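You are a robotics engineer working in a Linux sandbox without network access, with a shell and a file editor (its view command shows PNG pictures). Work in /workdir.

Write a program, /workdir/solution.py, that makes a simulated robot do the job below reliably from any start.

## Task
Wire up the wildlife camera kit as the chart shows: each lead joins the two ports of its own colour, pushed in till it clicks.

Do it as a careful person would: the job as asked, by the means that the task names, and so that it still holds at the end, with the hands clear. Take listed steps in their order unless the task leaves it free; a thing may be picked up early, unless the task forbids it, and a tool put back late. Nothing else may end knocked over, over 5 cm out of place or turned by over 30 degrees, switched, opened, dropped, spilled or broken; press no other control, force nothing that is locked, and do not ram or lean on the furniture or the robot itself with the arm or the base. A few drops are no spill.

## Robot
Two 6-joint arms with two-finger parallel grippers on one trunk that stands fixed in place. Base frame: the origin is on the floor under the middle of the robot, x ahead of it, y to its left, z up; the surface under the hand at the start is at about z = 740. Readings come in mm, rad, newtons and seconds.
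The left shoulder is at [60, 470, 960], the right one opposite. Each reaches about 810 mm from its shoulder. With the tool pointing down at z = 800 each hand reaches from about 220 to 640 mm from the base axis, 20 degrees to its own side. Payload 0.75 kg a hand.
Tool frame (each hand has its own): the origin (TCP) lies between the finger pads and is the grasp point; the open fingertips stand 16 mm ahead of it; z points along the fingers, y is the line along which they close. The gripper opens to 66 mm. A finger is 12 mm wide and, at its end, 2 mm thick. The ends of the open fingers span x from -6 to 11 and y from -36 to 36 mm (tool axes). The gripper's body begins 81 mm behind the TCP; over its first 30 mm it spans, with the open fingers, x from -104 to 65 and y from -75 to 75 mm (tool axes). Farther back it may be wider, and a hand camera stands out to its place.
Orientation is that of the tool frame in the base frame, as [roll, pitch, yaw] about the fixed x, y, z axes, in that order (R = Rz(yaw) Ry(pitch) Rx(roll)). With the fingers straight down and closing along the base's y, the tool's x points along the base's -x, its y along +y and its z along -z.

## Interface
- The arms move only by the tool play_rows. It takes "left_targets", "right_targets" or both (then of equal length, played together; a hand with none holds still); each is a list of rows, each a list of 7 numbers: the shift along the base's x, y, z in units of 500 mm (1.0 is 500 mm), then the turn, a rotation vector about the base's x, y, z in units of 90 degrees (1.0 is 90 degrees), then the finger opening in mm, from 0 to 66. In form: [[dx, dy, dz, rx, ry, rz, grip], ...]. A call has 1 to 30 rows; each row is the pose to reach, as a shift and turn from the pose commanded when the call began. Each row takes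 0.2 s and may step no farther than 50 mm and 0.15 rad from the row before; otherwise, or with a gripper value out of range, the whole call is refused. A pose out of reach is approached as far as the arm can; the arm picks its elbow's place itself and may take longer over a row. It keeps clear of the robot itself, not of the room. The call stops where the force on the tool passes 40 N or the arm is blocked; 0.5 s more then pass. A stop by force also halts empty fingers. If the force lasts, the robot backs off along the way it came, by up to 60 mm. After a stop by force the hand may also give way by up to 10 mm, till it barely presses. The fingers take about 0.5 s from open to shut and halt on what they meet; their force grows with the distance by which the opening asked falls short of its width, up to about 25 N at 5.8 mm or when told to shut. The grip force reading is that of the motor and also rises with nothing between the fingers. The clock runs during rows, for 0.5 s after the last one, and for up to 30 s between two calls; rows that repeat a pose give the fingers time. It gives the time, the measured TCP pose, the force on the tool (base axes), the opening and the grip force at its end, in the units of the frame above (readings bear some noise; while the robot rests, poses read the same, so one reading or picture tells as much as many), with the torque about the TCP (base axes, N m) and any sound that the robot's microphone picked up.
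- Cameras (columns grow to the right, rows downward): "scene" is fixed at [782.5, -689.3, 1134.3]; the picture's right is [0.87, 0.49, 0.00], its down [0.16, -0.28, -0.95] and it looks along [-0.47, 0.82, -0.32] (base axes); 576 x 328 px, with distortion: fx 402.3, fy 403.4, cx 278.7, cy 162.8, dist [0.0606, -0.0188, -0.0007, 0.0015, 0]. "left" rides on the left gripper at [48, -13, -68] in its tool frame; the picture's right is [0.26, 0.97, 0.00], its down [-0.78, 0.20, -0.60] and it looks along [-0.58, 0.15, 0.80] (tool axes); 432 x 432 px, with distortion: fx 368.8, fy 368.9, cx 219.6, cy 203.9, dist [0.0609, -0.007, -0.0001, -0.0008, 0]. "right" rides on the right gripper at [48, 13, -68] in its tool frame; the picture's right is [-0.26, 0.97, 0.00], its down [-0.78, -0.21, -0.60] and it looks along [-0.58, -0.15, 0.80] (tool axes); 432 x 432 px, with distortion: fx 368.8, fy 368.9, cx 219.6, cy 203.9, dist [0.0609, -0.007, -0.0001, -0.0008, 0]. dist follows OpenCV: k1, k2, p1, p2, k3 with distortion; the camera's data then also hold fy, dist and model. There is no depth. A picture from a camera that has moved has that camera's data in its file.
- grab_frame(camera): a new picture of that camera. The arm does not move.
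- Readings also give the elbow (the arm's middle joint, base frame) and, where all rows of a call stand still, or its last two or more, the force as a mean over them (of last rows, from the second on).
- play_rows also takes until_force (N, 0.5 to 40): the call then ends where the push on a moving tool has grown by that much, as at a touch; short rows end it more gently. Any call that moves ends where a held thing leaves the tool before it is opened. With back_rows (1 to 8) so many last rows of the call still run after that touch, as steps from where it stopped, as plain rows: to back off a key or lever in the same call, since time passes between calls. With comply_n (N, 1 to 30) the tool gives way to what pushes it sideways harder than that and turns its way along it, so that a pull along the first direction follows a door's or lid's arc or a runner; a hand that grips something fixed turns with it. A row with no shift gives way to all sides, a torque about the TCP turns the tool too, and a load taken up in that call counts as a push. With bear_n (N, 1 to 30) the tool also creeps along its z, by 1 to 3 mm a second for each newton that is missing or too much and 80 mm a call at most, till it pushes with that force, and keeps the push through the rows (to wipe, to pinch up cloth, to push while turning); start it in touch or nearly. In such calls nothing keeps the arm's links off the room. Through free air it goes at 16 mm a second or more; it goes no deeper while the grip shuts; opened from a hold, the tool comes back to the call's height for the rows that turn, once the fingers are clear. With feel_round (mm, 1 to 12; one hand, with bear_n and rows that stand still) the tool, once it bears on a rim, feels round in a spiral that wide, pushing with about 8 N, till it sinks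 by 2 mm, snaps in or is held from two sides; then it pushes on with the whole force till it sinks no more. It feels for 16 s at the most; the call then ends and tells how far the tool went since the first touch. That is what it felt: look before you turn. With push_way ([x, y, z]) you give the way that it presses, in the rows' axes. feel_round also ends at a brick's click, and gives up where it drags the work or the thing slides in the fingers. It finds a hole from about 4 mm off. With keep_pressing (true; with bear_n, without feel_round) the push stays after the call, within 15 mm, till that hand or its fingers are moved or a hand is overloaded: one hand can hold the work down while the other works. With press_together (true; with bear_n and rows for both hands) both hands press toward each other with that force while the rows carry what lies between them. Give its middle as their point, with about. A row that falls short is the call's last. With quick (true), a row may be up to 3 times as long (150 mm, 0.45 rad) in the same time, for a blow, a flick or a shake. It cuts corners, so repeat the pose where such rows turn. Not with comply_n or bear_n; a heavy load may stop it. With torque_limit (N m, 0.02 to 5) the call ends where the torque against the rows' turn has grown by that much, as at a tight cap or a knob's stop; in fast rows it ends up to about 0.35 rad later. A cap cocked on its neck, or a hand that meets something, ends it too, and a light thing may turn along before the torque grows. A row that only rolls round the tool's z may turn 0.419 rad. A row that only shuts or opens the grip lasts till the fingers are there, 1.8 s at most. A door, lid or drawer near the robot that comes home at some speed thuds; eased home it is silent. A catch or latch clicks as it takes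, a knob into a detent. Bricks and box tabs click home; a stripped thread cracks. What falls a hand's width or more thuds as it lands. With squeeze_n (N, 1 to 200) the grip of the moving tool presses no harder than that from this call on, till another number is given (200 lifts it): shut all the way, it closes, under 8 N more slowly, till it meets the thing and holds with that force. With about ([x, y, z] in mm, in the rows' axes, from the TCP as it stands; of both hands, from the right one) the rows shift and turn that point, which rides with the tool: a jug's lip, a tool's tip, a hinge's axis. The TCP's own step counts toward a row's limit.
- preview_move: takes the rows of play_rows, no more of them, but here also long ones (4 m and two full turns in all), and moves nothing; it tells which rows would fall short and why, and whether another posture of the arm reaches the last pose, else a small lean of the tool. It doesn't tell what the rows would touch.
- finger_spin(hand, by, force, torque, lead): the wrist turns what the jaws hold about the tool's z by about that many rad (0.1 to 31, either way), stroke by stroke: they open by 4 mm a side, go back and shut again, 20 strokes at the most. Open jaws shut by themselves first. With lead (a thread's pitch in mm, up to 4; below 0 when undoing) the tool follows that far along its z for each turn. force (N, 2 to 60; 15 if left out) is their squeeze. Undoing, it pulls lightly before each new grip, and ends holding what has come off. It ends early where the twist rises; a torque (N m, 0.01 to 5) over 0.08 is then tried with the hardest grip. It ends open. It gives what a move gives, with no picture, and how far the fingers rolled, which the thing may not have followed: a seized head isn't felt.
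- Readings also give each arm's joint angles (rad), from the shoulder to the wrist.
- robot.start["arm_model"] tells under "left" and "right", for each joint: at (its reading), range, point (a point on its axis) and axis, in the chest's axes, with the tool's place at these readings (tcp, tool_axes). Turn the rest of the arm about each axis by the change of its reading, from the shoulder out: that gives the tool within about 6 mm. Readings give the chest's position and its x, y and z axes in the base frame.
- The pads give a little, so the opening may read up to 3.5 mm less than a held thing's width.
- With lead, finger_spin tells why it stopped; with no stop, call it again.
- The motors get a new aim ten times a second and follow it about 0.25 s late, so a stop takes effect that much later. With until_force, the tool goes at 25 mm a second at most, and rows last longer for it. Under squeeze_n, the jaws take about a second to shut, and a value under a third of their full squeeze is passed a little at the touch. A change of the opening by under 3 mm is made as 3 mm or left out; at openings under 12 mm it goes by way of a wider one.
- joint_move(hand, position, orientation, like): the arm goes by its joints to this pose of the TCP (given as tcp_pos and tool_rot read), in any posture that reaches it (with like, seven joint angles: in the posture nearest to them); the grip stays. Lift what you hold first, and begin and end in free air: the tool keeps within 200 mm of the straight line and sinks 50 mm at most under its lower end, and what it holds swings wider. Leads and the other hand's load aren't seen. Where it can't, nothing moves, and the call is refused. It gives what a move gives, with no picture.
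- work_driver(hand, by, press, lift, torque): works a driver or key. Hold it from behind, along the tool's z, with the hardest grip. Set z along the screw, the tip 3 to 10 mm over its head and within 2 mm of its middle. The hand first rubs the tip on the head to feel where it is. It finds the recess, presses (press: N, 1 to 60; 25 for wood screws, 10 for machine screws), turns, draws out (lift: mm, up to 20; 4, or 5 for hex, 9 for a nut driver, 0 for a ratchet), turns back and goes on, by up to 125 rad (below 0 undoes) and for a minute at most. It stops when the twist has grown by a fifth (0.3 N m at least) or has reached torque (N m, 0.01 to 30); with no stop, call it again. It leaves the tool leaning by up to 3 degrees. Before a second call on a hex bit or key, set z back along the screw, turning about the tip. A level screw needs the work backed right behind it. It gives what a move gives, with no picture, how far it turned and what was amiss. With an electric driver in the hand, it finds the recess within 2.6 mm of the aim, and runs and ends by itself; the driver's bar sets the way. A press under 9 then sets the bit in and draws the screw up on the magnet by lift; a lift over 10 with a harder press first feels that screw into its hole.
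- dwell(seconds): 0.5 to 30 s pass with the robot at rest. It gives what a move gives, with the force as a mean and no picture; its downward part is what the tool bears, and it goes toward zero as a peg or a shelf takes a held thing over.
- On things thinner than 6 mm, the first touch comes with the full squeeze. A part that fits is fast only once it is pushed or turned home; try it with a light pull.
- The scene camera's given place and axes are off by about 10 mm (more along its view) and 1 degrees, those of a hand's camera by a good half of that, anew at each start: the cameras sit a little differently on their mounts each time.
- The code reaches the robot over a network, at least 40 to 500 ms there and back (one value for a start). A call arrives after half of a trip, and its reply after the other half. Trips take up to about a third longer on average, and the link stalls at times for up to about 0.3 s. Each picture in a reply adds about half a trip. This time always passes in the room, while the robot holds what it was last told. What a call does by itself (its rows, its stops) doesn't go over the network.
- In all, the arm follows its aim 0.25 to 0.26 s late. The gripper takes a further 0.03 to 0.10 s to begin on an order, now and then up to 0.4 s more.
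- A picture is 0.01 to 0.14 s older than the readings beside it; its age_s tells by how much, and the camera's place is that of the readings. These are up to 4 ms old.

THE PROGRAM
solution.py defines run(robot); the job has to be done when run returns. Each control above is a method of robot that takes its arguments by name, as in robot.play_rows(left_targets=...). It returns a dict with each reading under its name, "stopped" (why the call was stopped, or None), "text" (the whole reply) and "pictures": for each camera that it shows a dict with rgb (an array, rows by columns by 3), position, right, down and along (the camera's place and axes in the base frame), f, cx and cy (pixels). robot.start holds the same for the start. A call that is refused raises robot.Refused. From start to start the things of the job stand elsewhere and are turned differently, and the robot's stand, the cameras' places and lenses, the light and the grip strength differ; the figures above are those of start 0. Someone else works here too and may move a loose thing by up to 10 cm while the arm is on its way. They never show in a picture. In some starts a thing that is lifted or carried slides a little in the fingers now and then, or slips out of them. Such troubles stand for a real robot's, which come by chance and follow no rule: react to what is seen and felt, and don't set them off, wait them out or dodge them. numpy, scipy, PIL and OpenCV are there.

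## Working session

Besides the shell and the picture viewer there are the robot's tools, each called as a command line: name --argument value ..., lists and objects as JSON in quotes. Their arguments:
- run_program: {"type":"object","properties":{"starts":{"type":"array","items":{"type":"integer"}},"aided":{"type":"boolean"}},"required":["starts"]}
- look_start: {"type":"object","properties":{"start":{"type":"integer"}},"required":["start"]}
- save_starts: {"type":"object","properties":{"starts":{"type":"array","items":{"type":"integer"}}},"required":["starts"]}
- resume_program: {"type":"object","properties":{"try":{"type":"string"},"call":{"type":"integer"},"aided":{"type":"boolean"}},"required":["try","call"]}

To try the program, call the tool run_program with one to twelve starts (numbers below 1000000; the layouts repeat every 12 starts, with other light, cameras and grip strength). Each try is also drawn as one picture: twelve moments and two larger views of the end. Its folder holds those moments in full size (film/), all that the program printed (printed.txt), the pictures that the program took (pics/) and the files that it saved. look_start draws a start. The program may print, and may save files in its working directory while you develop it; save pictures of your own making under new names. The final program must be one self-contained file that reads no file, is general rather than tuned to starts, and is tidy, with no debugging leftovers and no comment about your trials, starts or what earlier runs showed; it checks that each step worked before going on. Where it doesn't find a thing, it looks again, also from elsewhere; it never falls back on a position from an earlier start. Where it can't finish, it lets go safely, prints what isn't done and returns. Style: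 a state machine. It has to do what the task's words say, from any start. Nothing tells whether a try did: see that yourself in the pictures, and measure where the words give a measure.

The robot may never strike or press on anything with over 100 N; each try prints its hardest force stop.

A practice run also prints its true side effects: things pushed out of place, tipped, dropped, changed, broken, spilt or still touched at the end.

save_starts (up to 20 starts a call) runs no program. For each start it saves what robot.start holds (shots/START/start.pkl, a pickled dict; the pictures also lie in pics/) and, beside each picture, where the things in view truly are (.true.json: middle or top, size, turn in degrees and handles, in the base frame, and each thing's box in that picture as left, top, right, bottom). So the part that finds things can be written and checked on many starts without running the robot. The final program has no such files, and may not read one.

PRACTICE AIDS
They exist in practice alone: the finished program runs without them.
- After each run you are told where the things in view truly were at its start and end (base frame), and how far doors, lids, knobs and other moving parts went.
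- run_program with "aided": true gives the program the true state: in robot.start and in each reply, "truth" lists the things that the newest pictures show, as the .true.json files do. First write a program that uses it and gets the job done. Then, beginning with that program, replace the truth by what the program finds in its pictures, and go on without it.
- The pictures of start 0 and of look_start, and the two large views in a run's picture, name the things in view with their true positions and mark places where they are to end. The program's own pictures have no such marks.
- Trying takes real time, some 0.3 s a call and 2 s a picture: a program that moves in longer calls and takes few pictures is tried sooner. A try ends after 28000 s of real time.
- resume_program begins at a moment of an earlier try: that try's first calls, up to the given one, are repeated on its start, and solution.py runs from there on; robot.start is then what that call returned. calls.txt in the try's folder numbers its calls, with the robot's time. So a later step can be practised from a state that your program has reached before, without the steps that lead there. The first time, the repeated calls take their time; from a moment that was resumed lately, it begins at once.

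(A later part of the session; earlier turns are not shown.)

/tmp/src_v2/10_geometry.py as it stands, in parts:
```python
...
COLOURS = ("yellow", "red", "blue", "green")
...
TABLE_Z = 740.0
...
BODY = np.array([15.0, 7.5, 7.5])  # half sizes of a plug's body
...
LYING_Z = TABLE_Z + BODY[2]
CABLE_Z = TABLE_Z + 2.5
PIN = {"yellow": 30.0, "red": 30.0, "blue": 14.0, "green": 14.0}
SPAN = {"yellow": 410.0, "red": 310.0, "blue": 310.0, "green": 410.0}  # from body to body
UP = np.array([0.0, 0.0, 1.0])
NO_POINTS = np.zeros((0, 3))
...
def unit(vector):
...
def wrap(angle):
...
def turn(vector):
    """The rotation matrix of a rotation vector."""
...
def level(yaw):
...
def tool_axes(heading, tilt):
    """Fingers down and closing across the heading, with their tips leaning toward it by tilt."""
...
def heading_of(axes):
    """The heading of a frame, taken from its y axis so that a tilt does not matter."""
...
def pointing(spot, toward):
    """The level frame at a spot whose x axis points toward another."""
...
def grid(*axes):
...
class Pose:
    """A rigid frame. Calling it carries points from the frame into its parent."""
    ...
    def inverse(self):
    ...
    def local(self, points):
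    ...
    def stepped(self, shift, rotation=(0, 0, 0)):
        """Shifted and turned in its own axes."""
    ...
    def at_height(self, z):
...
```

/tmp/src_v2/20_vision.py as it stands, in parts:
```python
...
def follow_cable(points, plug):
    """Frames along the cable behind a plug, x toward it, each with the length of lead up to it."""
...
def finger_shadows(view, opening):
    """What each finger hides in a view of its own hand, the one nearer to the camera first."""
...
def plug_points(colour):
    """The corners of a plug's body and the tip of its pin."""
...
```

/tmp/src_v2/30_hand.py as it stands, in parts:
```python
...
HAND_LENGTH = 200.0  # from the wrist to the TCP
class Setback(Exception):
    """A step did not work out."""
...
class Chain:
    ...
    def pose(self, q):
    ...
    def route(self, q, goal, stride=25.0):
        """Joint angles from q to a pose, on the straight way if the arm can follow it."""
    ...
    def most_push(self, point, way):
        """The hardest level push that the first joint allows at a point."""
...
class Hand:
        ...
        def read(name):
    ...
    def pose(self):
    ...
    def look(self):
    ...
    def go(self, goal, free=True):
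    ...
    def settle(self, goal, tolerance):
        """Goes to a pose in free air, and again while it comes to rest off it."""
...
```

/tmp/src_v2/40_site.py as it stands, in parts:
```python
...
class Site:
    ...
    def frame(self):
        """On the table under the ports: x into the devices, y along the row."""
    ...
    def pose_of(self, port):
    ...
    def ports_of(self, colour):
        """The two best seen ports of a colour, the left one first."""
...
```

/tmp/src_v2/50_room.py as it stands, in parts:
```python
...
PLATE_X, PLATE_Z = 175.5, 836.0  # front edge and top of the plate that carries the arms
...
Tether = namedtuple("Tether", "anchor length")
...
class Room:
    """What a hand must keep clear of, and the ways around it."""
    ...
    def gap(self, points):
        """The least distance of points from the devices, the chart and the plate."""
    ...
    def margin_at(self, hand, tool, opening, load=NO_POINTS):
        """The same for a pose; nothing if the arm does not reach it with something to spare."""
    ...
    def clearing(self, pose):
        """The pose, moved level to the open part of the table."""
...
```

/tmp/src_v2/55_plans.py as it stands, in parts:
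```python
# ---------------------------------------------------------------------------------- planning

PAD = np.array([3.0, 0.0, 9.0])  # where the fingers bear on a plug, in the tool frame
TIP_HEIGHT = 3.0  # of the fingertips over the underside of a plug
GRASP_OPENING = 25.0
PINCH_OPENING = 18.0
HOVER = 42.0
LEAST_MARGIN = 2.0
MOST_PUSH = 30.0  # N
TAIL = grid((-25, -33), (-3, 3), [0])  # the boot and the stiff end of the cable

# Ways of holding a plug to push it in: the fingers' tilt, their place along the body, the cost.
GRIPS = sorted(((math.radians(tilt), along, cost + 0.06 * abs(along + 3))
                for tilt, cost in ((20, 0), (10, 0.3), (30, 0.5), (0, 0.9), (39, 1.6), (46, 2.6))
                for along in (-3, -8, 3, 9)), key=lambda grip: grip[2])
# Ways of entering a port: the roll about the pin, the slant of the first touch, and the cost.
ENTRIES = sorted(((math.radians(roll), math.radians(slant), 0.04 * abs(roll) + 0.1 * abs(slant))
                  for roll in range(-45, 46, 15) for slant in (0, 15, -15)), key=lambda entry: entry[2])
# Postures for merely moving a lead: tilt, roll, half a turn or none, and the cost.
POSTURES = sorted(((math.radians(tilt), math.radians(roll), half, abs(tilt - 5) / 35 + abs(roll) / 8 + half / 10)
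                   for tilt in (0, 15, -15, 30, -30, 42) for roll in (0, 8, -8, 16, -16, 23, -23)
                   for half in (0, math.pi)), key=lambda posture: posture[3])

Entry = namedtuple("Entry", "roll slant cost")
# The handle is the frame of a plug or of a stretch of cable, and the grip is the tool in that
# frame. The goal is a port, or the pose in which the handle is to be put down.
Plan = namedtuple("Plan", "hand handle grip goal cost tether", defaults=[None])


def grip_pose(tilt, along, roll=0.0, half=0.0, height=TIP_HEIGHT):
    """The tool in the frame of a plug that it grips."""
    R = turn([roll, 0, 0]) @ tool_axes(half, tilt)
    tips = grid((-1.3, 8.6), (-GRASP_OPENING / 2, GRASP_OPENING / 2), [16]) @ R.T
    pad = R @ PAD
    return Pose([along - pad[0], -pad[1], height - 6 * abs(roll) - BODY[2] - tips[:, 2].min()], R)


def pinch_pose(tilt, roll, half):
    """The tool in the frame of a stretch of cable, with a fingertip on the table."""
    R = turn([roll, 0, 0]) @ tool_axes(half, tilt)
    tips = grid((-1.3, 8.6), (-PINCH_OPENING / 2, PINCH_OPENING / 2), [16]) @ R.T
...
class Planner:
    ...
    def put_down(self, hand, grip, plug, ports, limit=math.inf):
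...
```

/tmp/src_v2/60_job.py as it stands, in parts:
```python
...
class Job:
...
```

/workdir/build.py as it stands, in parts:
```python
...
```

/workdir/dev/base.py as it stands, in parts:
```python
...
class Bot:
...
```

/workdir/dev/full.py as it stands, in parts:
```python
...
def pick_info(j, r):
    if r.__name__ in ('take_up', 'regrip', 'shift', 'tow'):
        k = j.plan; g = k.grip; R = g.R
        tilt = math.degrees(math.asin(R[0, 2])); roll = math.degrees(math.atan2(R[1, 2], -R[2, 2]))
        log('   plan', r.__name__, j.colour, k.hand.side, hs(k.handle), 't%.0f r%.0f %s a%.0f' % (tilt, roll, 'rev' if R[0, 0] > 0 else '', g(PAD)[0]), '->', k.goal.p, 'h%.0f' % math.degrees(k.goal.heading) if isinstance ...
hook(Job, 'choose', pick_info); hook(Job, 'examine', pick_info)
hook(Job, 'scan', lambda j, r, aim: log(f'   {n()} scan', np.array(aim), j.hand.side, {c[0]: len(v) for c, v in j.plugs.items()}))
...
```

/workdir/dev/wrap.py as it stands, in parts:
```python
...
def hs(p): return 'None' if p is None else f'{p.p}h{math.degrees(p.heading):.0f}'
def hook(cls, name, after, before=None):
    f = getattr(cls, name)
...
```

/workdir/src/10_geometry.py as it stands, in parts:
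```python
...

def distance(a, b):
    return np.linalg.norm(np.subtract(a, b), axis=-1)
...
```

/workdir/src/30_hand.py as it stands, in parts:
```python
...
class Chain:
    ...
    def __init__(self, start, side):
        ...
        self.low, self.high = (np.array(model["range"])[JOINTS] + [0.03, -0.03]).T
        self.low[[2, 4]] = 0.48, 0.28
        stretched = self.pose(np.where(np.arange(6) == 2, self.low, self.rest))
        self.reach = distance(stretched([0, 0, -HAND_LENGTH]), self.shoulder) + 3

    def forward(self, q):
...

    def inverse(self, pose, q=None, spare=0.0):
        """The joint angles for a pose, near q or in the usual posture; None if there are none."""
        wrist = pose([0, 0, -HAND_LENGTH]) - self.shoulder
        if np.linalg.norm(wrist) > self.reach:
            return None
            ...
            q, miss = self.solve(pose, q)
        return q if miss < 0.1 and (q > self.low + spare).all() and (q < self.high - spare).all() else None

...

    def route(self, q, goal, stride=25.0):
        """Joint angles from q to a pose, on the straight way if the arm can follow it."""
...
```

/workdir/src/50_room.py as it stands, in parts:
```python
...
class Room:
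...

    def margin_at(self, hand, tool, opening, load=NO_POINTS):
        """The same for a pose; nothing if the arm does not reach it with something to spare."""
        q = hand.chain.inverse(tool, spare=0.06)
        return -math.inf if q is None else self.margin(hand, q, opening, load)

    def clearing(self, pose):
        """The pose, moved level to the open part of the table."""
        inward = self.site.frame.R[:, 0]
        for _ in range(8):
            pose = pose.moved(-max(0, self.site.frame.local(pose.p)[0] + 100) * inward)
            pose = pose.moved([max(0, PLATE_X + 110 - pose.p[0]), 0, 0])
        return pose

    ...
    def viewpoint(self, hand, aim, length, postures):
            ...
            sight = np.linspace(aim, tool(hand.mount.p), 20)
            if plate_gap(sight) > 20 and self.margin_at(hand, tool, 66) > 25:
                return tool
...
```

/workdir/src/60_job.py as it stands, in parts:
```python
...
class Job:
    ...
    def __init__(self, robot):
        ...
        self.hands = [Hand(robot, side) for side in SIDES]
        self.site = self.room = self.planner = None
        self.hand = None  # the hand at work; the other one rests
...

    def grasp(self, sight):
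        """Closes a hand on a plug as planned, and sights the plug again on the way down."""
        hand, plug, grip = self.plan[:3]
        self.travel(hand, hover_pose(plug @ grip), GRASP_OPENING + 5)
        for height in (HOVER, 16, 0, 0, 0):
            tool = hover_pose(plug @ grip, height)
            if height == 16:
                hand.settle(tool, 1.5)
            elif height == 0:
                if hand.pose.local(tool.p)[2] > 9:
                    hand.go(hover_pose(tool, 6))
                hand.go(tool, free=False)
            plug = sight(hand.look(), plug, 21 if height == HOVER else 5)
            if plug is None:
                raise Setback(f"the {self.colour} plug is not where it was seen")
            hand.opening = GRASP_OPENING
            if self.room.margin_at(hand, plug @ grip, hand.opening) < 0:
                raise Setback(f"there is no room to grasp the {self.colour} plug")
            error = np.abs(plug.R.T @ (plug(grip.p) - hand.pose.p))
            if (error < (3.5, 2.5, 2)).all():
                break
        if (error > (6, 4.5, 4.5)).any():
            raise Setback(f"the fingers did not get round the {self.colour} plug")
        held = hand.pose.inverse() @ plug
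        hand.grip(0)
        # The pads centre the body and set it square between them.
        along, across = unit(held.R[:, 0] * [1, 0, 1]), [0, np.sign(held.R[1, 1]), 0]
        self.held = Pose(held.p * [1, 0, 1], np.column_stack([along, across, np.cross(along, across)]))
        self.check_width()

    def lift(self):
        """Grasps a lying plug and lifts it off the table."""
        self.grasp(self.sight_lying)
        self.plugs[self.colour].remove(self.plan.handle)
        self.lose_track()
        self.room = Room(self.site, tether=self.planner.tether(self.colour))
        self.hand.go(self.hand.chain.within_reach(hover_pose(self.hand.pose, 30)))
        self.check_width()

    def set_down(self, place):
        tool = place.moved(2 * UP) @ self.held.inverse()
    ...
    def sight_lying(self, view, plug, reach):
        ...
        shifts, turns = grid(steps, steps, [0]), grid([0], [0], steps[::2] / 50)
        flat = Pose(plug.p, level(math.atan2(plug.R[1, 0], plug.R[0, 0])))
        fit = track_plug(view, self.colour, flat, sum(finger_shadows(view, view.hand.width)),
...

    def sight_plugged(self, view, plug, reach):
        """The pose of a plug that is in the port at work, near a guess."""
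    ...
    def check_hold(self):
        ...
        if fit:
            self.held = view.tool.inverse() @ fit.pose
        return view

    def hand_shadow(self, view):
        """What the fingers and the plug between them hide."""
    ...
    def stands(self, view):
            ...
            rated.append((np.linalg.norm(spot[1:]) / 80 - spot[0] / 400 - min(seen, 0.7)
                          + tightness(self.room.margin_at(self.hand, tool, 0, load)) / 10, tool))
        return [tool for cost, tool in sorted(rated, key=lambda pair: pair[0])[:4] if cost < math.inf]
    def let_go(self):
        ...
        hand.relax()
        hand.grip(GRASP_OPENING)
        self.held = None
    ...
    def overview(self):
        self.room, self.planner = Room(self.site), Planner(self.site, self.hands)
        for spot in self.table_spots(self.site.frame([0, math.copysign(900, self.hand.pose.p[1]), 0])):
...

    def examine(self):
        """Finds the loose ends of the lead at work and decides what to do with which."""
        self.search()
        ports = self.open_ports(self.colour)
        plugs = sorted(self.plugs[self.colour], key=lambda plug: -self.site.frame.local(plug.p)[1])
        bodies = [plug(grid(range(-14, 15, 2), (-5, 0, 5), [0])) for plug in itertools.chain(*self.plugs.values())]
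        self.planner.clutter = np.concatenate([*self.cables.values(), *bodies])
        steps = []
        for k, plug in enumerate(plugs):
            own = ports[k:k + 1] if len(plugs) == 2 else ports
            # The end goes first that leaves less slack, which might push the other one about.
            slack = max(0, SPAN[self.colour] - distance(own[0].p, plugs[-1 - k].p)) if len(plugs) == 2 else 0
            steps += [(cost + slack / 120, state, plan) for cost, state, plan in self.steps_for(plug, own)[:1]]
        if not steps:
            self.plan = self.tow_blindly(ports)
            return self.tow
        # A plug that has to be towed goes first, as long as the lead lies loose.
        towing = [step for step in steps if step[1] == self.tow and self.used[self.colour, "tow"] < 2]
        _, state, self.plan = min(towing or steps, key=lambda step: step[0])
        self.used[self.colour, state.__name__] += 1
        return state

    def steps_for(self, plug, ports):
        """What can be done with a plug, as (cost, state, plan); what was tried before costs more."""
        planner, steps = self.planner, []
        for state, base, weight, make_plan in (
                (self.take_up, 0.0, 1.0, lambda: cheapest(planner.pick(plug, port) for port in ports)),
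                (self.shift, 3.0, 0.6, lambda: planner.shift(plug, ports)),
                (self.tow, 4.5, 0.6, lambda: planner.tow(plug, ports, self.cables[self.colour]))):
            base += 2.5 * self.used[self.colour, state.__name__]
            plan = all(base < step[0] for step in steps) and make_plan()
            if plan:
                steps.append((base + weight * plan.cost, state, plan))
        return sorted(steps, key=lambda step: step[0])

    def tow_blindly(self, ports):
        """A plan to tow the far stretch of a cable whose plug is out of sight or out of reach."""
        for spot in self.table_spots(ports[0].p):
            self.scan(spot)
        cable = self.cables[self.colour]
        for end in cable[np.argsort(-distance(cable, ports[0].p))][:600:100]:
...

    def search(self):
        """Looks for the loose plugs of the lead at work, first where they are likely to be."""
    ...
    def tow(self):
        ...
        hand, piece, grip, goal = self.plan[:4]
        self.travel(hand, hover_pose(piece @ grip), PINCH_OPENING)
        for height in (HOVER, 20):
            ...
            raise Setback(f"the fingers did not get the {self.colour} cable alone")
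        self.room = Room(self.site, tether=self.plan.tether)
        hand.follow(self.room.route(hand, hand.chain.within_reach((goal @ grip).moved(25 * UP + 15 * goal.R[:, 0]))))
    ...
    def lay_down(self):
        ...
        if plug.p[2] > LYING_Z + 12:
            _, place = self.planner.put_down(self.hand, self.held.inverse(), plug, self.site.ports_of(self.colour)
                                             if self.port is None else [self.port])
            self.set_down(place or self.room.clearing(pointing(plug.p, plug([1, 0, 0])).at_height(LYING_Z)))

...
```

```bash
cd /workdir && python3 - <<'EOF'
import sys; sys.path.insert(0,'dev')
from ed import Ed
with Ed('30') as e:
    e.rep("self.low[[2, 4]] = 0.48, 0.28","self.low[[2, 4]] = 0.42, 0.26")
    e.rep("self.shoulder) + 3\n","self.shoulder)\n")
    e.rep("def inverse(self, pose, q=None, spare=0.0):","def inverse(self, pose, q=None):")
    e.rep("if np.linalg.norm(wrist) > self.reach:","if np.linalg.norm(wrist) > self.reach + 3:")
    e.span("        return q if miss < 0.1 and","    def route(",'''        return q if miss < 0.1 and (q > self.low).all() and (q < self.high).all() else None

    def leeway(self, q):
        """Roughly how far a pose with these joint angles may be off and still be reached."""
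        if q is None:
            return -math.inf
        slack = np.r_[np.delete(q - self.low, 2), self.high - q].min()
        return min(self.reach - distance(self.pose(q)([0, 0, -HAND_LENGTH]), self.shoulder), 200 * slack) - 2

    def within_reach(self, pose):
        """The pose, drawn in toward the shoulder as far as it takes to reach it."""
        inward = unit((self.shoulder - pose.p) * [1, 1, 0])
        drawn = (pose.moved(length * inward) for length in range(0, 160, 10))
        return next((near for near in drawn if self.leeway(self.inverse(near)) > 0), pose)

''')
with Ed('50') as e:
    e.span("    def margin_at(","    def clearing(",'''    def margin_at(self, hand, tool, opening, load=NO_POINTS):
        """The same for a pose; nothing if the arm does not reach it."""
        q = hand.chain.inverse(tool)
        return -math.inf if q is None else self.margin(hand, q, opening, load)

    def leeway(self, hand, tool, opening, load=NO_POINTS):
        """How far a pose may be off before the hand touches something or no longer reaches it."""
        q = hand.chain.inverse(tool)
        reach = hand.chain.leeway(q)
        return reach if reach < 0 else min(2 * reach, self.margin(hand, q, opening, load))

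''')
    e.rep("self.margin_at(hand, tool, 66) > 25","self.leeway(hand, tool, 66) > 25")
open('src/55_plans.py','w').write('''# ---------------------------------------------------------------------------------- planning

PAD = np.array([3.0, 0.0, 9.0])  # where the fingers bear on a plug, in the tool frame
TIP_HEIGHT = 3.0  # of the fingertips over the underside of a plug
BODY_GAP = 25.0  # between the fingers as they come down over a plug
CABLE_GAP = 17.0  # and over a cable
HOVER = 42.0
LEAST_MARGIN = 2.0
MOST_PUSH = 30.0  # N
TAIL = grid((-25, -33), (-3, 3), [0])  # the boot and the stiff end of the cable

# Ways of holding a plug to push it in: the fingers' tilt, their place along the body, the cost.
GRIPS = sorted(((math.radians(tilt), along, cost + 0.06 * abs(along + 3))
                for tilt, cost in ((20, 0), (10, 0.3), (30, 0.5), (0, 0.9), (39, 1.6), (46, 2.6))
                for along in (-3, -8, 3, 9)), key=lambda grip: grip[2])
# By how much the hand may be rolled and skewed against a lying plug, which the fingers then set square.
TWISTS = np.radians(((0, 0), (8, 0), (-8, 0), (0, 14), (0, -14), (16, 0), (-16, 0)))
# Ways of entering a port: the roll about the pin, the slant of the first touch, and the cost.
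ENTRIES = sorted(((math.radians(roll), math.radians(slant), 0.04 * abs(roll) + 0.1 * abs(slant))
                  for roll in range(-45, 46, 15) for slant in (0, 15, -15)), key=lambda entry: entry[2])

Entry = namedtuple("Entry", "roll slant cost")
End = namedtuple("End", "plug ports")  # a loose plug and the ports that it may go to
# The handle is the frame of a plug or of a stretch of cable, and the grip is the tool in that
# frame. The goal is a port, or the pose in which the handle is to be put down.
Plan = namedtuple("Plan", "hand handle grip goal cost tether", defaults=[None])


def opening_for(grip, gap):
    """The opening that leaves this gap across a handle, which may lie askew between the fingers."""
    skew = abs(grip.R[0, 1])
    return (gap + 10 * skew) / math.sqrt(1 - skew ** 2)


def fingertips(grip, gap):
    half = opening_for(grip, gap) / 2
    return grip(grid((-1.3, 8.6), (-half, half), [16]))


@functools.lru_cache(maxsize=None)
def grip_pose(tilt, along, roll=0.0, skew=0.0, height=TIP_HEIGHT):
    """The tool in the frame of a plug that it grips."""
    tool = Pose(R=turn([roll, 0, 0]) @ tool_axes(skew, tilt))
    lowest = height - 6 * abs(roll) - BODY[2]
    return tool.moved([along - tool(PAD)[0], -tool(PAD)[1], lowest - fingertips(tool, BODY_GAP)[:, 2].min()])


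def pinch_pose(tilt, skew):
    """The tool in the frame of a stretch of cable, with its fingertips on the table."""
    tool = Pose(R=tool_axes(skew, tilt))
    tips = fingertips(tool, CABLE_GAP)
    return tool.moved([*-tips.mean(0)[:2], TABLE_Z - CABLE_Z - tips[:, 2].min()])


def squared(grip):
    """A grip on a plug after the shut fingers have set the plug square between them."""
    along, across = unit(grip.R[0] * [1, 0, 1]), [0, np.sign(grip.R[1, 1]), 0]
    return Pose(grip.inverse().p * [1, 0, 1], np.column_stack([along, across, np.cross(along, across)])).inverse()


@functools.lru_cache(maxsize=None)
def loose_grips(by_cable):
    """The grips for merely moving a lead, each with its cost, the cheapest first."""
    grips = []
    for tilt, half in grid(np.radians((0, 15, -15, 30, -30, 42)), (0, math.pi)):
        cost = abs(tilt - 0.1) + half / 10
        if by_cable:
            grips += [(cost + 1.3 * abs(skew), pinch_pose(tilt, half + skew))
                      for skew in np.radians((0, 25, -25, 45, -45, 60, -60))]
        else:
            grips += [(cost + 4 * abs(roll) + 2.5 * abs(skew) + abs(along + 2) / 20 + (height - TIP_HEIGHT) / 3,
                       grip_pose(tilt, along, roll, half + skew, height))
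                      for roll, skew in np.radians(grid((0, 10, -10, 20, -20), (0, 14, -14, 28, -28)))
                      for along, height in grid((-2, -8, 4, 10), (TIP_HEIGHT, 7.0))]
    return sorted(grips, key=lambda pair: pair[0])


def hover_pose(tool, height=HOVER):
    return tool.stepped([0, 0, -height])


def entering(colour, depth, roll, slant=0.0):
    """A plug in its port's frame, with the tip that deep; a slant fades as the pin goes in."""
    slant *= np.clip(1 - depth / (0.35 * PIN[colour]), 0, 1)
    return Pose(R=level(slant)).stepped([depth - BODY[0] - PIN[colour], 0, 0], [roll, 0, 0])


def roll_of(plug):
    return math.atan2(plug.R[2, 1], plug.R[2, 2])


def holding_depth(colour):
    """From this depth on a plug stays in its port without the hand."""
    return 0.55 * PIN[colour]


def tightness(margin):
    return math.inf if margin < LEAST_MARGIN else max(0.0, 20 / (margin + 1) - 1.25)


def cheapest(plans):
    return min(filter(None, plans), key=lambda plan: plan.cost, default=None)


def trailed(end, spot, length):
    """An end after the point of its lead that is this far from it has been drawn to a spot."""
    if end is None or distance(end.plug.p, spot) < length + 10:
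        return end
    return End(pointing(spot, end.plug.p).stepped([length, 0, 0]).at_height(LYING_Z), end.ports)


class PortPlanner:
    """Chooses hands, grips and postures that reach the ports and keep clear of the plugs in them."""

    def __init__(self, site, hands):
        self.site, self.hands = site, hands
        self.room = Room(site)
        self.known_grips = {}

    def stroke(self, room, hand, port, held, depths, roll, slant=0.0):
        """The leeway of a hand at these depths of its plug, up to the first that is too tight."""
        margins = []
        for depth in depths:
            tool = self.site.pose_of(port) @ entering(port.colour, depth, roll, slant) @ held.inverse()
            margins.append(room.leeway(hand, tool, 0, held(TAIL)))
            if margins[-1] < LEAST_MARGIN:
                break
        return margins

    def weakness(self, hand, port):
        """By how much a hand falls short of the hardest push that a port may need."""
        return max(0.0, MOST_PUSH - hand.chain.most_push(port.p, self.site.frame.R[:, 0]))

    def entry(self, hand, port, held, limit=math.inf):
        """The best way into a port for a plug held like this, or None."""
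        best, pin = Entry(None, None, limit), PIN[port.colour]
        for roll, slant, cost in ENTRIES:
            cost += self.weakness(hand, port) / 3
            if cost >= best.cost:
                break
            depths = (-5, 0.35 * pin, holding_depth(port.colour) + 1, pin)
            margins = self.stroke(self.room, hand, port, held, depths, roll, slant)
            # Where the hand has no room to push the plug home, it takes a second grip.
            cost += min(tightness(min(margins)), tightness(min(margins[:3])) + 4)
            if cost < best.cost:
                best = Entry(roll, slant, cost)
        return best if best.cost < limit else None

    def grips_for(self, port):
        """The hands and grips that serve for a port, each with what it costs more than the best."""
        if port not in self.known_grips:
            least, found = math.inf, []
            for (tilt, along, cost), hand in itertools.product(GRIPS, self.hands):
                entry = self.entry(hand, port, grip_pose(tilt, along).inverse(), least + 6 - cost)
                if entry:
                    found.append((cost + entry.cost, hand, tilt, along))
                    least = min(least, cost + entry.cost)
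            self.known_grips[port] = sorted(((cost - least, *grip) for cost, *grip in found),
                                            key=lambda grip: grip[0])
        return self.known_grips[port]

    def grasp_cost(self, hand, handle, grip, gap=BODY_GAP, room=None):
        room, opening = room or self.room, opening_for(grip, gap)
        margin = room.leeway(hand, handle @ grip, opening)
        if margin >= LEAST_MARGIN:
            margin = min(margin, room.leeway(hand, hover_pose(handle @ grip), opening))
        return tightness(margin - 1)

    def regrip(self, port):
        """The best way to take hold of a plug that is part way in, or None."""
        room, pin, plans = Room(self.site, port), PIN[port.colour], []
        depth = port.plug([BODY[0] + pin, 0, 0])[0]
        depths = np.linspace(min(depth, pin), pin, 5)
        rolls = [roll for roll in roll_of(port.plug) + np.radians((0, 90, -90)) if abs(roll) < 1]
        for roll, (tilt, along, cost), hand in itertools.product(rolls, GRIPS, self.hands):
            plug = self.site.pose_of(port) @ entering(port.colour, depth, roll)
            grip = grip_pose(tilt, along, height=0.0)
            cost += abs(roll) + self.grasp_cost(hand, plug, grip, room=room)
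            if cost < math.inf:
                margins = self.stroke(room, hand, port, grip.inverse(), depths, roll)
                clear = [margin for margin in margins if margin >= LEAST_MARGIN]
                if len(clear) > 1:
                    cost += tightness(min(clear)) + 6 * (len(depths) - len(clear)) + self.weakness(hand, port)
                    plans.append(Plan(hand, plug, grip, port, cost))
        return cheapest(plans)


class LeadPlanner:
    """Chooses how to take up a lying lead, or to move it to where that can be done.

    The cost of a plan counts in how hard the loose ends will be to take up afterwards.
    """

    def __init__(self, planner, colour, cable, clutter):
        self.planner, self.site, self.hands = planner, planner.site, planner.hands
        self.colour, self.cable, self.clutter = colour, cable, clutter
        self.burdens = {}
        middle = self.site.frame.local(np.mean([port.p for port in self.site.row], 0))[1]
        spots = self.site.frame(grid(np.arange(-65, -186, -30), middle + np.arange(-420, 421, 35), [0]))
        self.spots = spots[spots[:, 0] > PLATE_X + 50]

    def tether(self, length=0.0):
        """What holds back a hand that has the lead at this length from its loose end, if anything."""
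        return next((Tether(self.site.pose_of(port)([-40, 0, 0]), SPAN[self.colour] - 25 - length)
                     for port in self.site.ports_of(self.colour) if port.plug), None)

    def grasp_cost(self, hand, handle, grip, gap=BODY_GAP):
        """Counts in whether another lead lies where the fingers come down."""
        cost, tips = self.planner.grasp_cost(hand, handle, grip, gap), handle(fingertips(grip, gap))
        if cost < math.inf and tips[:, 2].min() < TABLE_Z + 6:
            x, y, _ = np.abs(Pose(tips.mean(0), level((handle @ grip).heading)).local(self.clutter)).T
            cost += 3 * (((x < 8) & (y < opening_for(grip, gap) / 2 + 3.5)).sum() > 3)
        return cost

    def pick(self, end, limit, twists=TWISTS, count=None):
        """The best way to take a lying plug to a port, or None."""
        best = Plan(None, None, None, None, limit)
        for port in end.ports:
            for (cost, hand, tilt, along), twist in itertools.product(self.planner.grips_for(port)[:count], twists):
                cost, grip = cost + 6 * np.abs(twist).sum(), grip_pose(tilt, along, *twist)
                if cost < best.cost:
                    cost += self.grasp_cost(hand, end.plug, grip)
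                    best = cheapest([best, Plan(hand, end.plug, grip, port, cost)])
        return best if best.hand else None

    def burden(self, end):
        """How hard it will be to get a plug from where it lies to its port."""
        if end is None:
            return 0.0
        key = (*np.round(end.plug.p), round(end.plug.heading, 2), *end.ports)
        if key not in self.burdens:
            pick = self.pick(end, 5, TWISTS[:1], 8)
            grips = (grip_pose(0, -3, 0, half) for half in (0, math.pi))
            plain = (self.grasp_cost(hand, end.plug, grip) < 1 for grip in grips for hand in self.hands)
            self.burdens[key] = pick.cost if pick else 6.0 if any(plain) else 10.0
        return self.burdens[key]

    def take_up(self, end, other, limit):
        """The best way to take one end to its port, or None."""
        cost = 0.0
        if other:
            # Slack in the springy cable may push the other plug about.
            cost = max(0, SPAN[self.colour] - distance(end.ports[0].p, other.plug.p)) / 120
            cost += self.burden(trailed(other, end.ports[0].p, SPAN[self.colour] + 15))
        plan = self.pick(end, limit - cost)
        return plan and plan._replace(cost=plan.cost + cost)

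    def holds(self, hand, options, gap, limit):
        """The cheapest few of these (cost, handle, grip, ...) that a hand can take, with their full costs."""
        found = []
        for cost, handle, grip, *rest in options:
            if cost >= (found[2][0] if len(found) > 2 else min(limit, 9)):
                break
            cost += self.grasp_cost(hand, handle, grip, gap)
            if cost < min(limit, 9):
                found = sorted(found + [(cost, handle, grip, *rest)], key=lambda hold: hold[0])
        return found[:3]

    def drop(self, cost, handle, end, other):
        """Rates a place for a handle, with the ends that go with it, by what lies there."""
        x, y, _ = np.abs(end.plug.local(self.clutter)).T
        cost += min(2.0, ((x < 32) & (y < 20)).sum() / 20) + max(0, -150 - self.site.frame.local(handle.p)[0]) / 50
        return cost, handle, end, other

    def best_drop(self, hand, grip, drops, tether, limit):
        """The cost and the handle's pose of the best of these drops."""
        best = (limit, None)
        for cost, handle, *ends in sorted(drops, key=lambda drop: drop[0]):
            if cost >= best[0]:
                break
            if tether and distance(handle.p, tether.anchor) > tether.length - 25:
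                continue
            cost += self.planner.grasp_cost(hand, handle, grip)
            for end in ends:
                cost += self.burden(end) if cost < best[0] else 0
            if cost < best[0] and self.planner.room.gap(ends[0].plug(plug_points(self.colour))) > 15:
                best = (cost, handle)
        return best

    def places(self, end, other):
        """Drops for a plug that is held by its body. The less its cable is bent and pushed, the better."""
        plug, tether, drops = end.plug, self.tether(), []
        root = other.plug.p if other else tether.anchor if tether else plug([-SPAN[self.colour], 0, 0])
        bend = wrap(plug.heading - pointing(root, plug.p).heading)
        for spot in self.spots:
            after = trailed(other, spot, SPAN[self.colour])
            heading = pointing(root, spot).heading + bend * (after is other)
            cost = distance(spot, plug.p) / 150 + max(0, distance(root, plug.p) - distance(root, spot)) / 120
            for swing in np.radians((0, 35, -35, 70, -70, 110, -110)):
                place = Pose(spot, level(heading + swing)).at_height(LYING_Z)
                if distance(spot, plug.p) > 30 or abs(swing) > 0:
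                    drops.append(self.drop(cost + 0.7 * abs(swing), place, End(place, end.ports), after))
        return drops

    def shift(self, end, other, limit):
        """The best way to take a plug by its body and put it down elsewhere, or None.

        That may also serve to draw the other end out of a bad place.
        """
        best, drops = Plan(None, None, None, None, limit), self.places(end, other)
        options = [(cost, end.plug, grip) for cost, grip in loose_grips(False)]
        for hand in self.hands:
            for cost, _, grip in self.holds(hand, options, BODY_GAP, best.cost):
                extra, place = self.best_drop(hand, squared(grip), drops, self.tether(), best.cost - cost)
                if place:
                    best = Plan(hand, end.plug, grip, place, cost + extra, self.tether())
        return best if best.hand else None

    def tow(self, end, other, limit, sure=True):
        """The best way to pinch the cable behind a plug and draw it to a better place, or None.

        Unless the plug is sure to be the lead's end, the cable is drawn no farther from its other end.
        """
        best = Plan(None, None, None, None, limit)
        options = sorted(((cost + length / 100, piece, grip, length) for cost, grip in loose_grips(True)
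                          for piece, length in list(follow_cable(self.cable, end.plug))[1::2]),
                         key=lambda option: option[0])
        for hand in self.hands:
            for cost, piece, grip, length in self.holds(hand, options, CABLE_GAP, best.cost):
                tether, drops = self.tether(length), []
                if tether:
                    now = distance(piece.p, tether.anchor) + 25
                    tether = Tether(tether.anchor, max(now, tether.length) if sure else now)
                for spot in self.spots[distance(self.spots, end.plug.p) > length + 40]:
                    drops.append(self.drop(distance(spot, piece.p) / 150,
                                           pointing(spot, end.plug.p).at_height(CABLE_Z), trailed(end, spot, length),
                                           trailed(other, spot, SPAN[self.colour] - length)))
                extra, place = self.best_drop(hand, grip, drops, tether, best.cost - cost)
                if place:
                    best = Plan(hand, piece, grip, place, cost + extra, tether)
        return best if best.hand else None


''')
with Ed('55') as e:
    e.rep('''        options = sorted(((cost + length / 100, piece, grip, length) for cost, grip in loose_grips(True)
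                          for piece, length in list(follow_cable(self.cable, end.plug))[1::2]),
                         key=lambda option: option[0])''','''        options = sorted(((cost + length / 100, piece, grip, length)
                          for piece, length in list(follow_cable(self.cable, end.plug))[1::2]
                          for cost, grip in loose_grips(True)), key=lambda option: option[0])''')
with Ed('60') as e:
    e.s=e.s.replace('Planner(self.site, self.hands)','PortPlanner(self.site, self.hands)')
    e.span("    def grasp(self, sight):","    def set_down(",'''    def grasp(self, sight):
        """Closes a hand on a plug as planned, and sights the plug again on the way down."""
        hand, plug, grip = self.plan[:3]
        opening = opening_for(grip, BODY_GAP)
        tool = plug @ grip
        self.travel(hand, hover_pose(tool), opening + 5)
        for height in (HOVER, 16, 0, 0, 0):
            if height == 16:
                hand.settle(hover_pose(tool, height), 1.5)
            elif height == 0:
                if hand.pose.local(tool.p)[2] > 9:
                    hand.go(hover_pose(tool, 6))
                hand.go(tool, free=False)
            plug = sight(hand.look(), plug, 21 if height == HOVER else 5)
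            if plug is None:
                raise Setback(f"the {self.colour} plug is not where it was seen")
            hand.opening = opening
            # A lying plug may be tipped. The fingers right its roll, and follow its pitch if they can.
            frames = [plug] if sight == self.sight_plugged else [righted(plug, share) for share in (1, 0.5, 0)]
            tool = next((frame @ grip for frame in frames if self.room.margin_at(hand, frame @ grip, opening) > 0),
                        None)
            if tool is None:
                raise Setback(f"there is no room to grasp the {self.colour} plug")
            error = np.abs(plug.R.T @ (tool.p - hand.pose.p))
            if (error < (3.5, 2.5, 2)).all():
                break
        if (error > (6, 4.5, 4.5)).any():
            raise Setback(f"the fingers did not get round the {self.colour} plug")
        self.held = squared(plug.inverse() @ hand.pose).inverse()
        hand.grip(0)
        self.check_width()

    def lift(self):
        """Grasps a lying plug and lifts it off the table."""
        self.grasp(self.sight_lying)
        self.plugs[self.colour].remove(self.plan.handle)
        self.lose_track()
        self.room = Room(self.site, tether=self.lead.tether())
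        self.hand.go(self.hand.chain.within_reach(hover_pose(self.hand.pose, 30)))
        self.check_width()

''')
    e.span("        flat = Pose(plug.p, level(","    def sight_plugged",'''        hidden = sum(finger_shadows(view, view.hand.width))
        flat = track_plug(view, self.colour, righted(plug, 0), hidden, (shifts, turns, (8, 8, 2, 0.01, 0.01, 0.2)))
        if flat and flat.share > 0.9:
            return flat.pose
        tipped = track_plug(view, self.colour, plug, hidden, (shifts, turns, (8, 8, 4, 0.2, 0.2, 0.2)))
        fit = tipped if not flat or tipped and tipped.share > flat.share + 0.05 else flat
        return fit and fit.pose

''')
    e.rep('''        if fit:
            self.held = view.tool.inverse() @ fit.pose
        return view
''','''        held = fit and view.tool.inverse() @ fit.pose
        if held and held.R[:, 0] @ self.held.R[:, 0] > 0.8 and (np.abs(held.local(PAD)) < BODY + 5).all():
            self.held = held
        return view
''')
    e.s=e.s.replace("hand.grip(GRASP_OPENING)","hand.grip(BODY_GAP)")
    e.rep("tightness(self.room.margin_at(self.hand, tool, 0, load))","tightness(self.room.leeway(self.hand, tool, 0, load))")
    e.rep("self.site = self.room = self.planner = None","self.site = self.room = self.planner = self.lead = None")
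    e.span("    def examine(self):","    def search(self):",'''    def examine(self):
        """Finds the loose ends of the lead at work and decides what to do with which."""
        self.search()
        self.lead, ports = self.lead_planner(), self.open_ports(self.colour)
        plugs = sorted(self.plugs[self.colour], key=lambda plug: -self.site.frame.local(plug.p)[1])
        if len(plugs) == 2:
            pairs = list(itertools.permutations(End(plug, [port]) for plug, port in zip(plugs, ports)))
        else:
            pairs = [(End(plug, ports), None) for plug in plugs]
        least, chosen = math.inf, None
        for state, cost, make_plan in ((self.take_up, 0.0, self.lead.take_up), (self.shift, 2.5, self.lead.shift),
                                       (self.tow, 3.5, self.lead.tow)):
            cost += 2.5 * self.used[self.colour, state.__name__]
            for pair in pairs:
                plan = cost < least and make_plan(*pair, least - cost)
                if plan:
                    least, chosen, self.plan = cost + plan.cost, state, plan
        if not chosen:
            chosen, self.plan = self.tow, self.tow_blindly(ports)
        self.used[self.colour, chosen.__name__] += 1
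        return chosen

    def lead_planner(self):
        others = [colour for colour in COLOURS if colour != self.colour]
        clutter = [self.cables[colour] for colour in others]
        clutter += [plug(grid(range(-14, 15, 2), (-5, 0, 5), [0])) for colour in others for plug in self.plugs[colour]]
        return LeadPlanner(self.planner, self.colour, self.cables[self.colour], np.concatenate(clutter))

    def tow_blindly(self, ports):
        """A plan to tow the far stretch of a cable whose plug is out of sight or out of reach."""
        for spot in self.table_spots(ports[0].p):
            self.scan(spot)
        self.lead, cable = self.lead_planner(), self.cables[self.colour]
        for end in cable[np.argsort(-distance(cable, ports[0].p))][:600:100]:
            plug = pointing(end, 2 * end - cable[distance(cable, end) < 25].mean(0))
            plan = self.lead.tow(End(plug, ports), None, math.inf, sure=False)
            if plan:
                return plan
        raise Setback(f"no hand can get at the {self.colour} lead")

''')
    e.span('''        self.travel(hand, hover_pose(piece @ grip), PINCH_OPENING)''',"        self.room = Room(self.site, tether=self.plan.tether)",'''        self.travel(hand, hover_pose(piece @ grip), opening_for(grip, CABLE_GAP))
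        for height in (HOVER, 20):
            hand.settle(hover_pose(piece @ grip, height), 2)
            piece = track_cable(hand.look(), self.colour, piece)
            if piece is None:
                raise Setback(f"the {self.colour} cable is not where it was seen")
            if self.room.margin_at(hand, piece @ grip, hand.opening) < 0:
                raise Setback(f"there is no room to pinch the {self.colour} cable")
        self.touch_down(piece @ grip)
        hand.grip(0)
        hand.go(hand.chain.within_reach(hover_pose(hand.pose, 20)))
        if not 1.2 < hand.width < opening_for(grip, 5):
            raise Setback(f"the fingers did not get the {self.colour} cable alone")
''')
    e.span('''            _, place = self.planner.put_down(''',"            self.set_down(place or",'''            end = End(righted(plug, 0), [self.port] if self.port else self.open_ports(self.colour))
            lead = self.lead_planner()
            _, place = lead.best_drop(self.hand, self.held.inverse(), lead.places(end, None), lead.tether(), math.inf)
''')
    e.rep("self.room.clearing(pointing(plug.p, plug([1, 0, 0])).at_height(LYING_Z))","self.room.clearing(end.plug.at_height(LYING_Z))")
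with Ed('10') as e:
    e.rep('''def distance(a, b):''','''def righted(frame, share):
    """A frame without its roll, and with only that share of its pitch."""
    x, y, z = frame.R[:, 0]
    return Pose(frame.p, level(math.atan2(y, x)) @ turn([0.0, -share * math.asin(z), 0.0]))


def distance(a, b):''')
with Ed('full.py') as e:
    e.span("        k = j.plan; g = k.grip","hook(Job, 'choose'",'''        k = j.plan
        log('   plan', r.__name__, j.colour, k.hand.side, hs(k.handle), gs(k.grip), '->', k.goal.p, 'h%.0f' % math.degrees(k.goal.heading) if isinstance(k.goal, Pose) else '', 'cost %.1f' % k.cost, '| plugs', [hs(p) for p in j.plugs[j.colour]])
''')
with Ed('wrap.py') as e:
    e.rep("def hook(",'''def gs(g):
    roll = math.atan2(g.R[2, 1] * np.sign(g.R[1, 1]), abs(g.R[1, 1])); R = turn([-roll, 0, 0]) @ g.R
    return 't%.0f r%.0f s%.0f a%.0f' % (math.degrees(math.asin(R[2, 0])), math.degrees(roll), math.degrees(heading_of(R)), g(PAD)[0])
def hook(''')
EOF
cat > dev/c4.py <<'EOF'
exec(open('/workdir/dev/c1.py').read())
def line(a,b):
    n=int(distance(a,b)/2); u=unit(b-a); v=np.cross(u,UP)
    return np.array([a+t*(b-a)+w*v for t in np.linspace(0,1,n) for w in (-1.5,0,1.5)])*[1,1,0]+CABLE_Z*UP
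for s in map(int,sys.argv[1:]):
    job,rec=load(s); site=job.site; fr=site.frame; job.planner=PortPlanner(site,job.hands); job.search=lambda:None; job.used=Counter()
    job.cables={c:line(*[p([-17,0,0]) for p in job.plugs[c]]) for c in COLOURS}; keep=dict(job.cables)
    for c in COLOURS:
        job.colour=c; t=time.time(); job.cables={k:(v if k==c else NO_POINTS) for k,v in keep.items()}
        st=job.examine(); k=job.plan
        print(s,c[0],' '.join(str(p.p[:2].round().astype(int)) for p in job.plugs[c]),st.__name__,k.hand.side[0],k.handle.p[:2].round().astype(int),gs(k.grip),'->',k.goal.p[:2].round().astype(int),'%.1f'%k.cost,'%.0fs'%(time.time()-t)) if st.__name__!='take_up' or k.cost>3 else None
EOF
(python3 dev/c4.py 0 1 2 3 4 5 > /tmp/o1 2>&1 &  python3 dev/c4.py 6 7 8 9 10 11 > /tmp/o2 2>&1; wait; cat /tmp/o1 /tmp/o2)
```

```text
0 y [234 108] [ 508 -197] shift r [ 508 -197] t-0 r0 s-0 a-2 -> [ 540 -213] 0.4 7s
0 r [264 231] [468  -2] shift r [468  -2] t-0 r10 s-0 a-2 -> [ 395 -111] 2.4 18s
0 g [364 159] [ 637 -147] tow r [ 608 -115] t-30 r0 s45 a-2 -> [ 569 -283] 4.6 23s
1 y [291  47] [ 584 -240] shift l [291  47] t-0 r0 s-0 a-2 -> [293  81] 0.8 6s
1 g [263 203] [568 -72] shift r [568 -72] t-0 r20 s-0 a-2 -> [ 616 -289] 3.1 20s
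2 y [420 -27] [215 324] tow l [277 217] t-0 r0 s-0 a1 -> [316  77] 2.8 30s
2 g [256 239] [514 -64] shift r [514 -64] t-15 r10 s-0 a-2 -> [509 -76] 4.4 18s
3 y [589 175] [ 343 -152] shift r [ 343 -152] t-15 r20 s-0 a-2 -> [ 262 -104] 2.3 6s
3 r [449  57] [ 216 -148] shift l [449  57] t-0 r0 s-0 a-2 -> [483 120] 0.6 4s
3 g [527  54] [ 232 -226] shift l [527  54] t-15 r-10 s-0 a-2 -> [507 145] 7.5 34s
4 y [339 270] [ 436 -129] shift l [339 270] t-0 r0 s-0 a-2 -> [325 329] 0.6 6s
5 g [415 176] [ 443 -233] shift r [ 443 -233] t-0 r20 s-0 a-2 -> [ 355 -330] 2.4 15s
6 r [450 209] [ 450 -101] shift l [450 209] t-0 r-20 s-0 a-2 -> [350 328] 4.4 24s
7 g [317 155] [ 549 -185] shift r [ 549 -185] t-0 r0 s-0 a-2 -> [ 610 -297] 1.0 6s
8 y [261  82] [ 546 -213] shift r [ 546 -213] t-0 r0 s-0 a-2 -> [ 595 -230] 0.4 7s
8 g [208 225] [526 -35] shift r [526 -35] t-0 r20 s-0 a-2 -> [ 573 -252] 3.1 20s
9 g [443  30] [ 421 -379] shift r [ 421 -379] t30 r0 s-0 a-2 -> [ 357 -437] 1.4 9s
10 y [403 -90] [206 259] shift l [206 259] t-42 r-10 s28 a-8 -> [299 142] 6.7 35s
10 g [314 177] [ 558 -152] shift r [ 558 -152] t-0 r10 s-0 a-2 -> [ 627 -321] 2.1 10s
11 g [405  52] [ 404 -358] shift r [405  52] t-15 r-20 s-0 a-2 -> [280  95] 3.1 16s
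```

```bash
cd /workdir && cat > dev/e6.py <<'EOF'
exec(open('/workdir/dev/full.py').read())
def experiment(robot):
    job = JOB[0] = Job(robot); LIMITS['stop'] = 'choose'
    try: job.work()
    except Watchdog: pass
    LIMITS['stop'] = None; job.colour = 'red'
    def prep():
        job.room = Room(job.site); job.search(); job.lead = job.lead_planner(); job.port = job.site.ports_of(job.colour)[0]; job.mouth = None
        return max(job.plugs[job.colour], key=lambda p: p.p[1] * SIGN)
    SIGN = 1 if int(robot.start['left_tcp_pos'][0]) % 2 else 1
    def best_hand(handle, make, gap):
        return min(((job.planner.grasp_cost(h, handle, make(half), gap), k, h, make(half)) for k, (h, half) in enumerate(itertools.product(job.hands, (0, math.pi)))))
    job.colour = 'blue'
    for roll, skew in ((0, 14), (0, -28), (20, 0), (-10, 28)):
        try:
            plug = prep(); c, _, hand, grip = best_hand(plug, lambda half: grip_pose(0.26, -3, math.radians(roll), half + math.radians(skew)), BODY_GAP)
            job.plan = Plan(hand, plug, grip, plug, c); job.lift(); before = job.held; job.check_hold()
            print('body', roll, skew, 'cost %.1f' % c, 'w', hand.width, 'moved', ps(before.inverse() @ job.held), robot.n)
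            job.set_down(righted(plug, 0).at_height(LYING_Z)); job.leave()
        except Setback as e:
            print('body', roll, skew, e, job.hand.width, robot.n); job.recover(); job.free_hand()
    for tilt, skew in ((0, 25), (-30, 45), (30, -60), (15, 60), (42, 0)):
        try:
            plug = prep(); piece, length = list(follow_cable(job.cables['blue'], plug))[4]
            c, _, hand, grip = best_hand(piece, lambda half: pinch_pose(math.radians(tilt), half + math.radians(skew)), CABLE_GAP)
            job.plan = Plan(hand, piece, grip, piece, c); job.tow()
            print('pinch', tilt, skew, 'cost %.1f' % c, 'w', hand.width, robot.n); hand.look(); job.leave()
        except Setback as e:
            print('pinch', tilt, skew, e, job.hand.width, robot.n); job.recover(); job.free_hand()
EOF
python3 build.py e6
```

```text
(no output)
```

run_program --starts '[5]' --aided true

```text
start 5: the program ran to its end; ended at 290 s after 199 calls; force stops 0; side effects: wild blue lead a on the floor; wild blue lead b is still touched; picture: runs/027_start5/film.png
truly, at the start (base frame, mm): blue lead middle [260.0, -36.0, 744.0]; blue plug middle [260.0, 121.0, 747.0], turned -93.0 degrees; blue plug middle [260.0, -193.0, 747.0], turned -90.0 degrees; yellow lead middle [305.0, 30.0, 743.0]; yellow plug middle [269.0, 242.0, 747.0], turned -87.0 degrees; yellow plug middle [340.0, -182.0, 747.0], turned -80.0 degrees; red lead middle [377.0, -50.0, 744.0]; red plug middle [377.0, 115.0, 747.0], turned -89.0 degrees; red plug middle [377.0, -215.0, 747.0], turned -94.0 degrees; green lead middle [429.0, -28.0, 743.0]; green plug middle [415.0, 178.0, 747.0], turned -93.0 degrees; green plug middle [443.0, -235.0, 747.0], turned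 -90.0 degrees
truly, at the end (base frame, mm): blue lead middle [179.0, -121.0, 70.0]; blue plug middle [118.0, -8.0, 150.0], turned -153.0 degrees; yellow lead middle [305.0, 30.0, 743.0]; yellow plug middle [269.0, 242.0, 747.0], turned -85.0 degrees; yellow plug middle [340.0, -182.0, 747.0], turned -82.0 degrees; red lead middle [377.0, -50.0, 744.0]; red plug middle [377.0, 115.0, 747.0], turned -89.0 degrees; red plug middle [377.0, -215.0, 747.0], turned -94.0 degrees; green lead middle [429.0, -28.0, 743.0]; green plug middle [415.0, 178.0, 747.0], turned -93.0 degrees; green plug middle [443.0, -235.0, 747.0], turned -90.0 degrees
body 0 14 cost 0.4 w 14.1 moved [-0.6  0.1  0.1]r[-0.6 -0.1  1.2] 69
body 0 -28 cost 0.0 w 14.1 moved [ 0.6 -0.1  0.2]r[-0.2 -0.3 -1.1] 94
body 20 0 cost 0.0 w 14.1 moved [0.8 0.2 2.7]r[ 0.3 -0.5  0.2] 118
body -10 28 cost 1.8 w 13.9 moved [-1.  -0.1  1.2]r[ 0.1 -0.3  0.2] 141
pinch 0 25 cost 0.1 w 2.3 173
Traceback (most recent call last):
  File "solution.py", line 2088, in run
    try: experiment(robot)
         ~~~~~~~~~~^^^^^^^
  File "solution.py", line 2115, in experiment
    plug = prep(); piece, length = list(follow_cable(job.cables['blue'], plug))[4]
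  File "solution.py", line 2100, in prep
    return max(job.plugs[job.colour], key=lambda p: p.p[1] * SIGN)
ValueError: max() iterable argument is empty
calls 199 sim 290 real 330 s cpu 11
```

```bash
cd /workdir && dev/lg.sh 027 140 200 'track |tip' | cut -c1-170; ls runs/027_start5/pics | tail -22 | tr '\n' ' '; sed -n 1,30p dev/pics.py
```

```text
 141 hold [2.4 -0.1 12.6]r[-0.3 -165.5 0.1]
>> body -10 28 cost 1.8 moved [-1 -0.1 1.2]r[0.1 -0.3 0.2] 141
[144 206s] leave blue right
 151 scan [264.2 116.2 748.1] left {'y': 2, 'r': 2, 'b': 1, 'g': 2}
 155 scan [259.7 -193.6 747.3] right {'y': 2, 'r': 2, 'b': 2, 'g': 2}
[155 226s] tow blue right
 160 cable [0 0.5 0]r[0 0 -1.1]
 162 cable [0 0.5 0]r[0 0 0.5]
 169 touched [0 -0.1 -0.1] F [-2.2 5.4 10.4]
>> pinch 0 25 cost 0.1 w 2.3 173
[174 249s] leave blue left
 !![178 play_rows] heard: thud, thud
 179 scan [268.1 44.6 742.5] left {'y': 2, 'r': 2, 'b': 0, 'g': 2}
 183 scan [258.8 -189.7 747.2] right {'y': 2, 'r': 2, 'b': 0, 'g': 2}
 187 scan [268.1 118.4 748.2] left {'y': 2, 'r': 2, 'b': 0, 'g': 2}
 189 scan [353.6 108.8 740] left {'y': 2, 'r': 2, 'b': 0, 'g': 2}
 191 scan [354.1 -51.2 740] left {'y': 2, 'r': 2, 'b': 0, 'g': 2}
 193 scan [353.1 268.8 740] left {'y': 2, 'r': 2, 'b': 0, 'g': 2}
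 197 scan [354.5 -211.2 740] right {'y': 2, 'r': 2, 'b': 0, 'g': 2}
 199 scan [355 -371.2 740] right {'y': 2, 'r': 2, 'b': 0, 'g': 2}
>> calls 199 sim 290 real 330 s cpu 11
189_left.json 189_left.png 191_left.json 191_left.png 204_left.json 204_left.png 210_left.json 210_left.png 214_right.json 214_right.png 219_left.json 219_left.png 221_left.json 221_left.png 223_left.json 223_left.png 225_left.json 225_left.png 230_right.json 230_right.png 232_right.json 232_right.png import sys,glob,pickle
from PIL import Image,ImageDraw
# pics.py RUN COLS SIZE calls... [crop=x0,y0,x1,y1]
d=glob.glob('/workdir/runs/'+sys.argv[1]+'*')[0]; cols,size=int(sys.argv[2]),int(sys.argv[3])
rec=pickle.load(open(d+'/rec.pkl','rb')); crop=None; calls=[]; off=0
for a in sys.argv[4:]:
    if a.startswith('crop='): crop=tuple(map(int,a[5:].split(',')))
    elif a.startswith('off='): off=int(a[4:])
    else: calls.append(int(a))
W=Image.new('RGB',(size*cols,size*((len(calls)+cols-1)//cols)))
for i,c in enumerate(calls):
    n,kw,r=rec[c-off]; im=Image.fromarray(r['pictures'][kw['camera']]['rgb'][...,:3]).rotate(180)
    if crop: im=im.crop(crop)
    im=im.resize((size,size),Image.LANCZOS); ImageDraw.Draw(im).text((3,3),f"{c} {kw['camera']}",fill=(255,0,255)); W.paste(im,((i%cols)*size,(i//cols)*size))
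W.save('/tmp/a.png')
```

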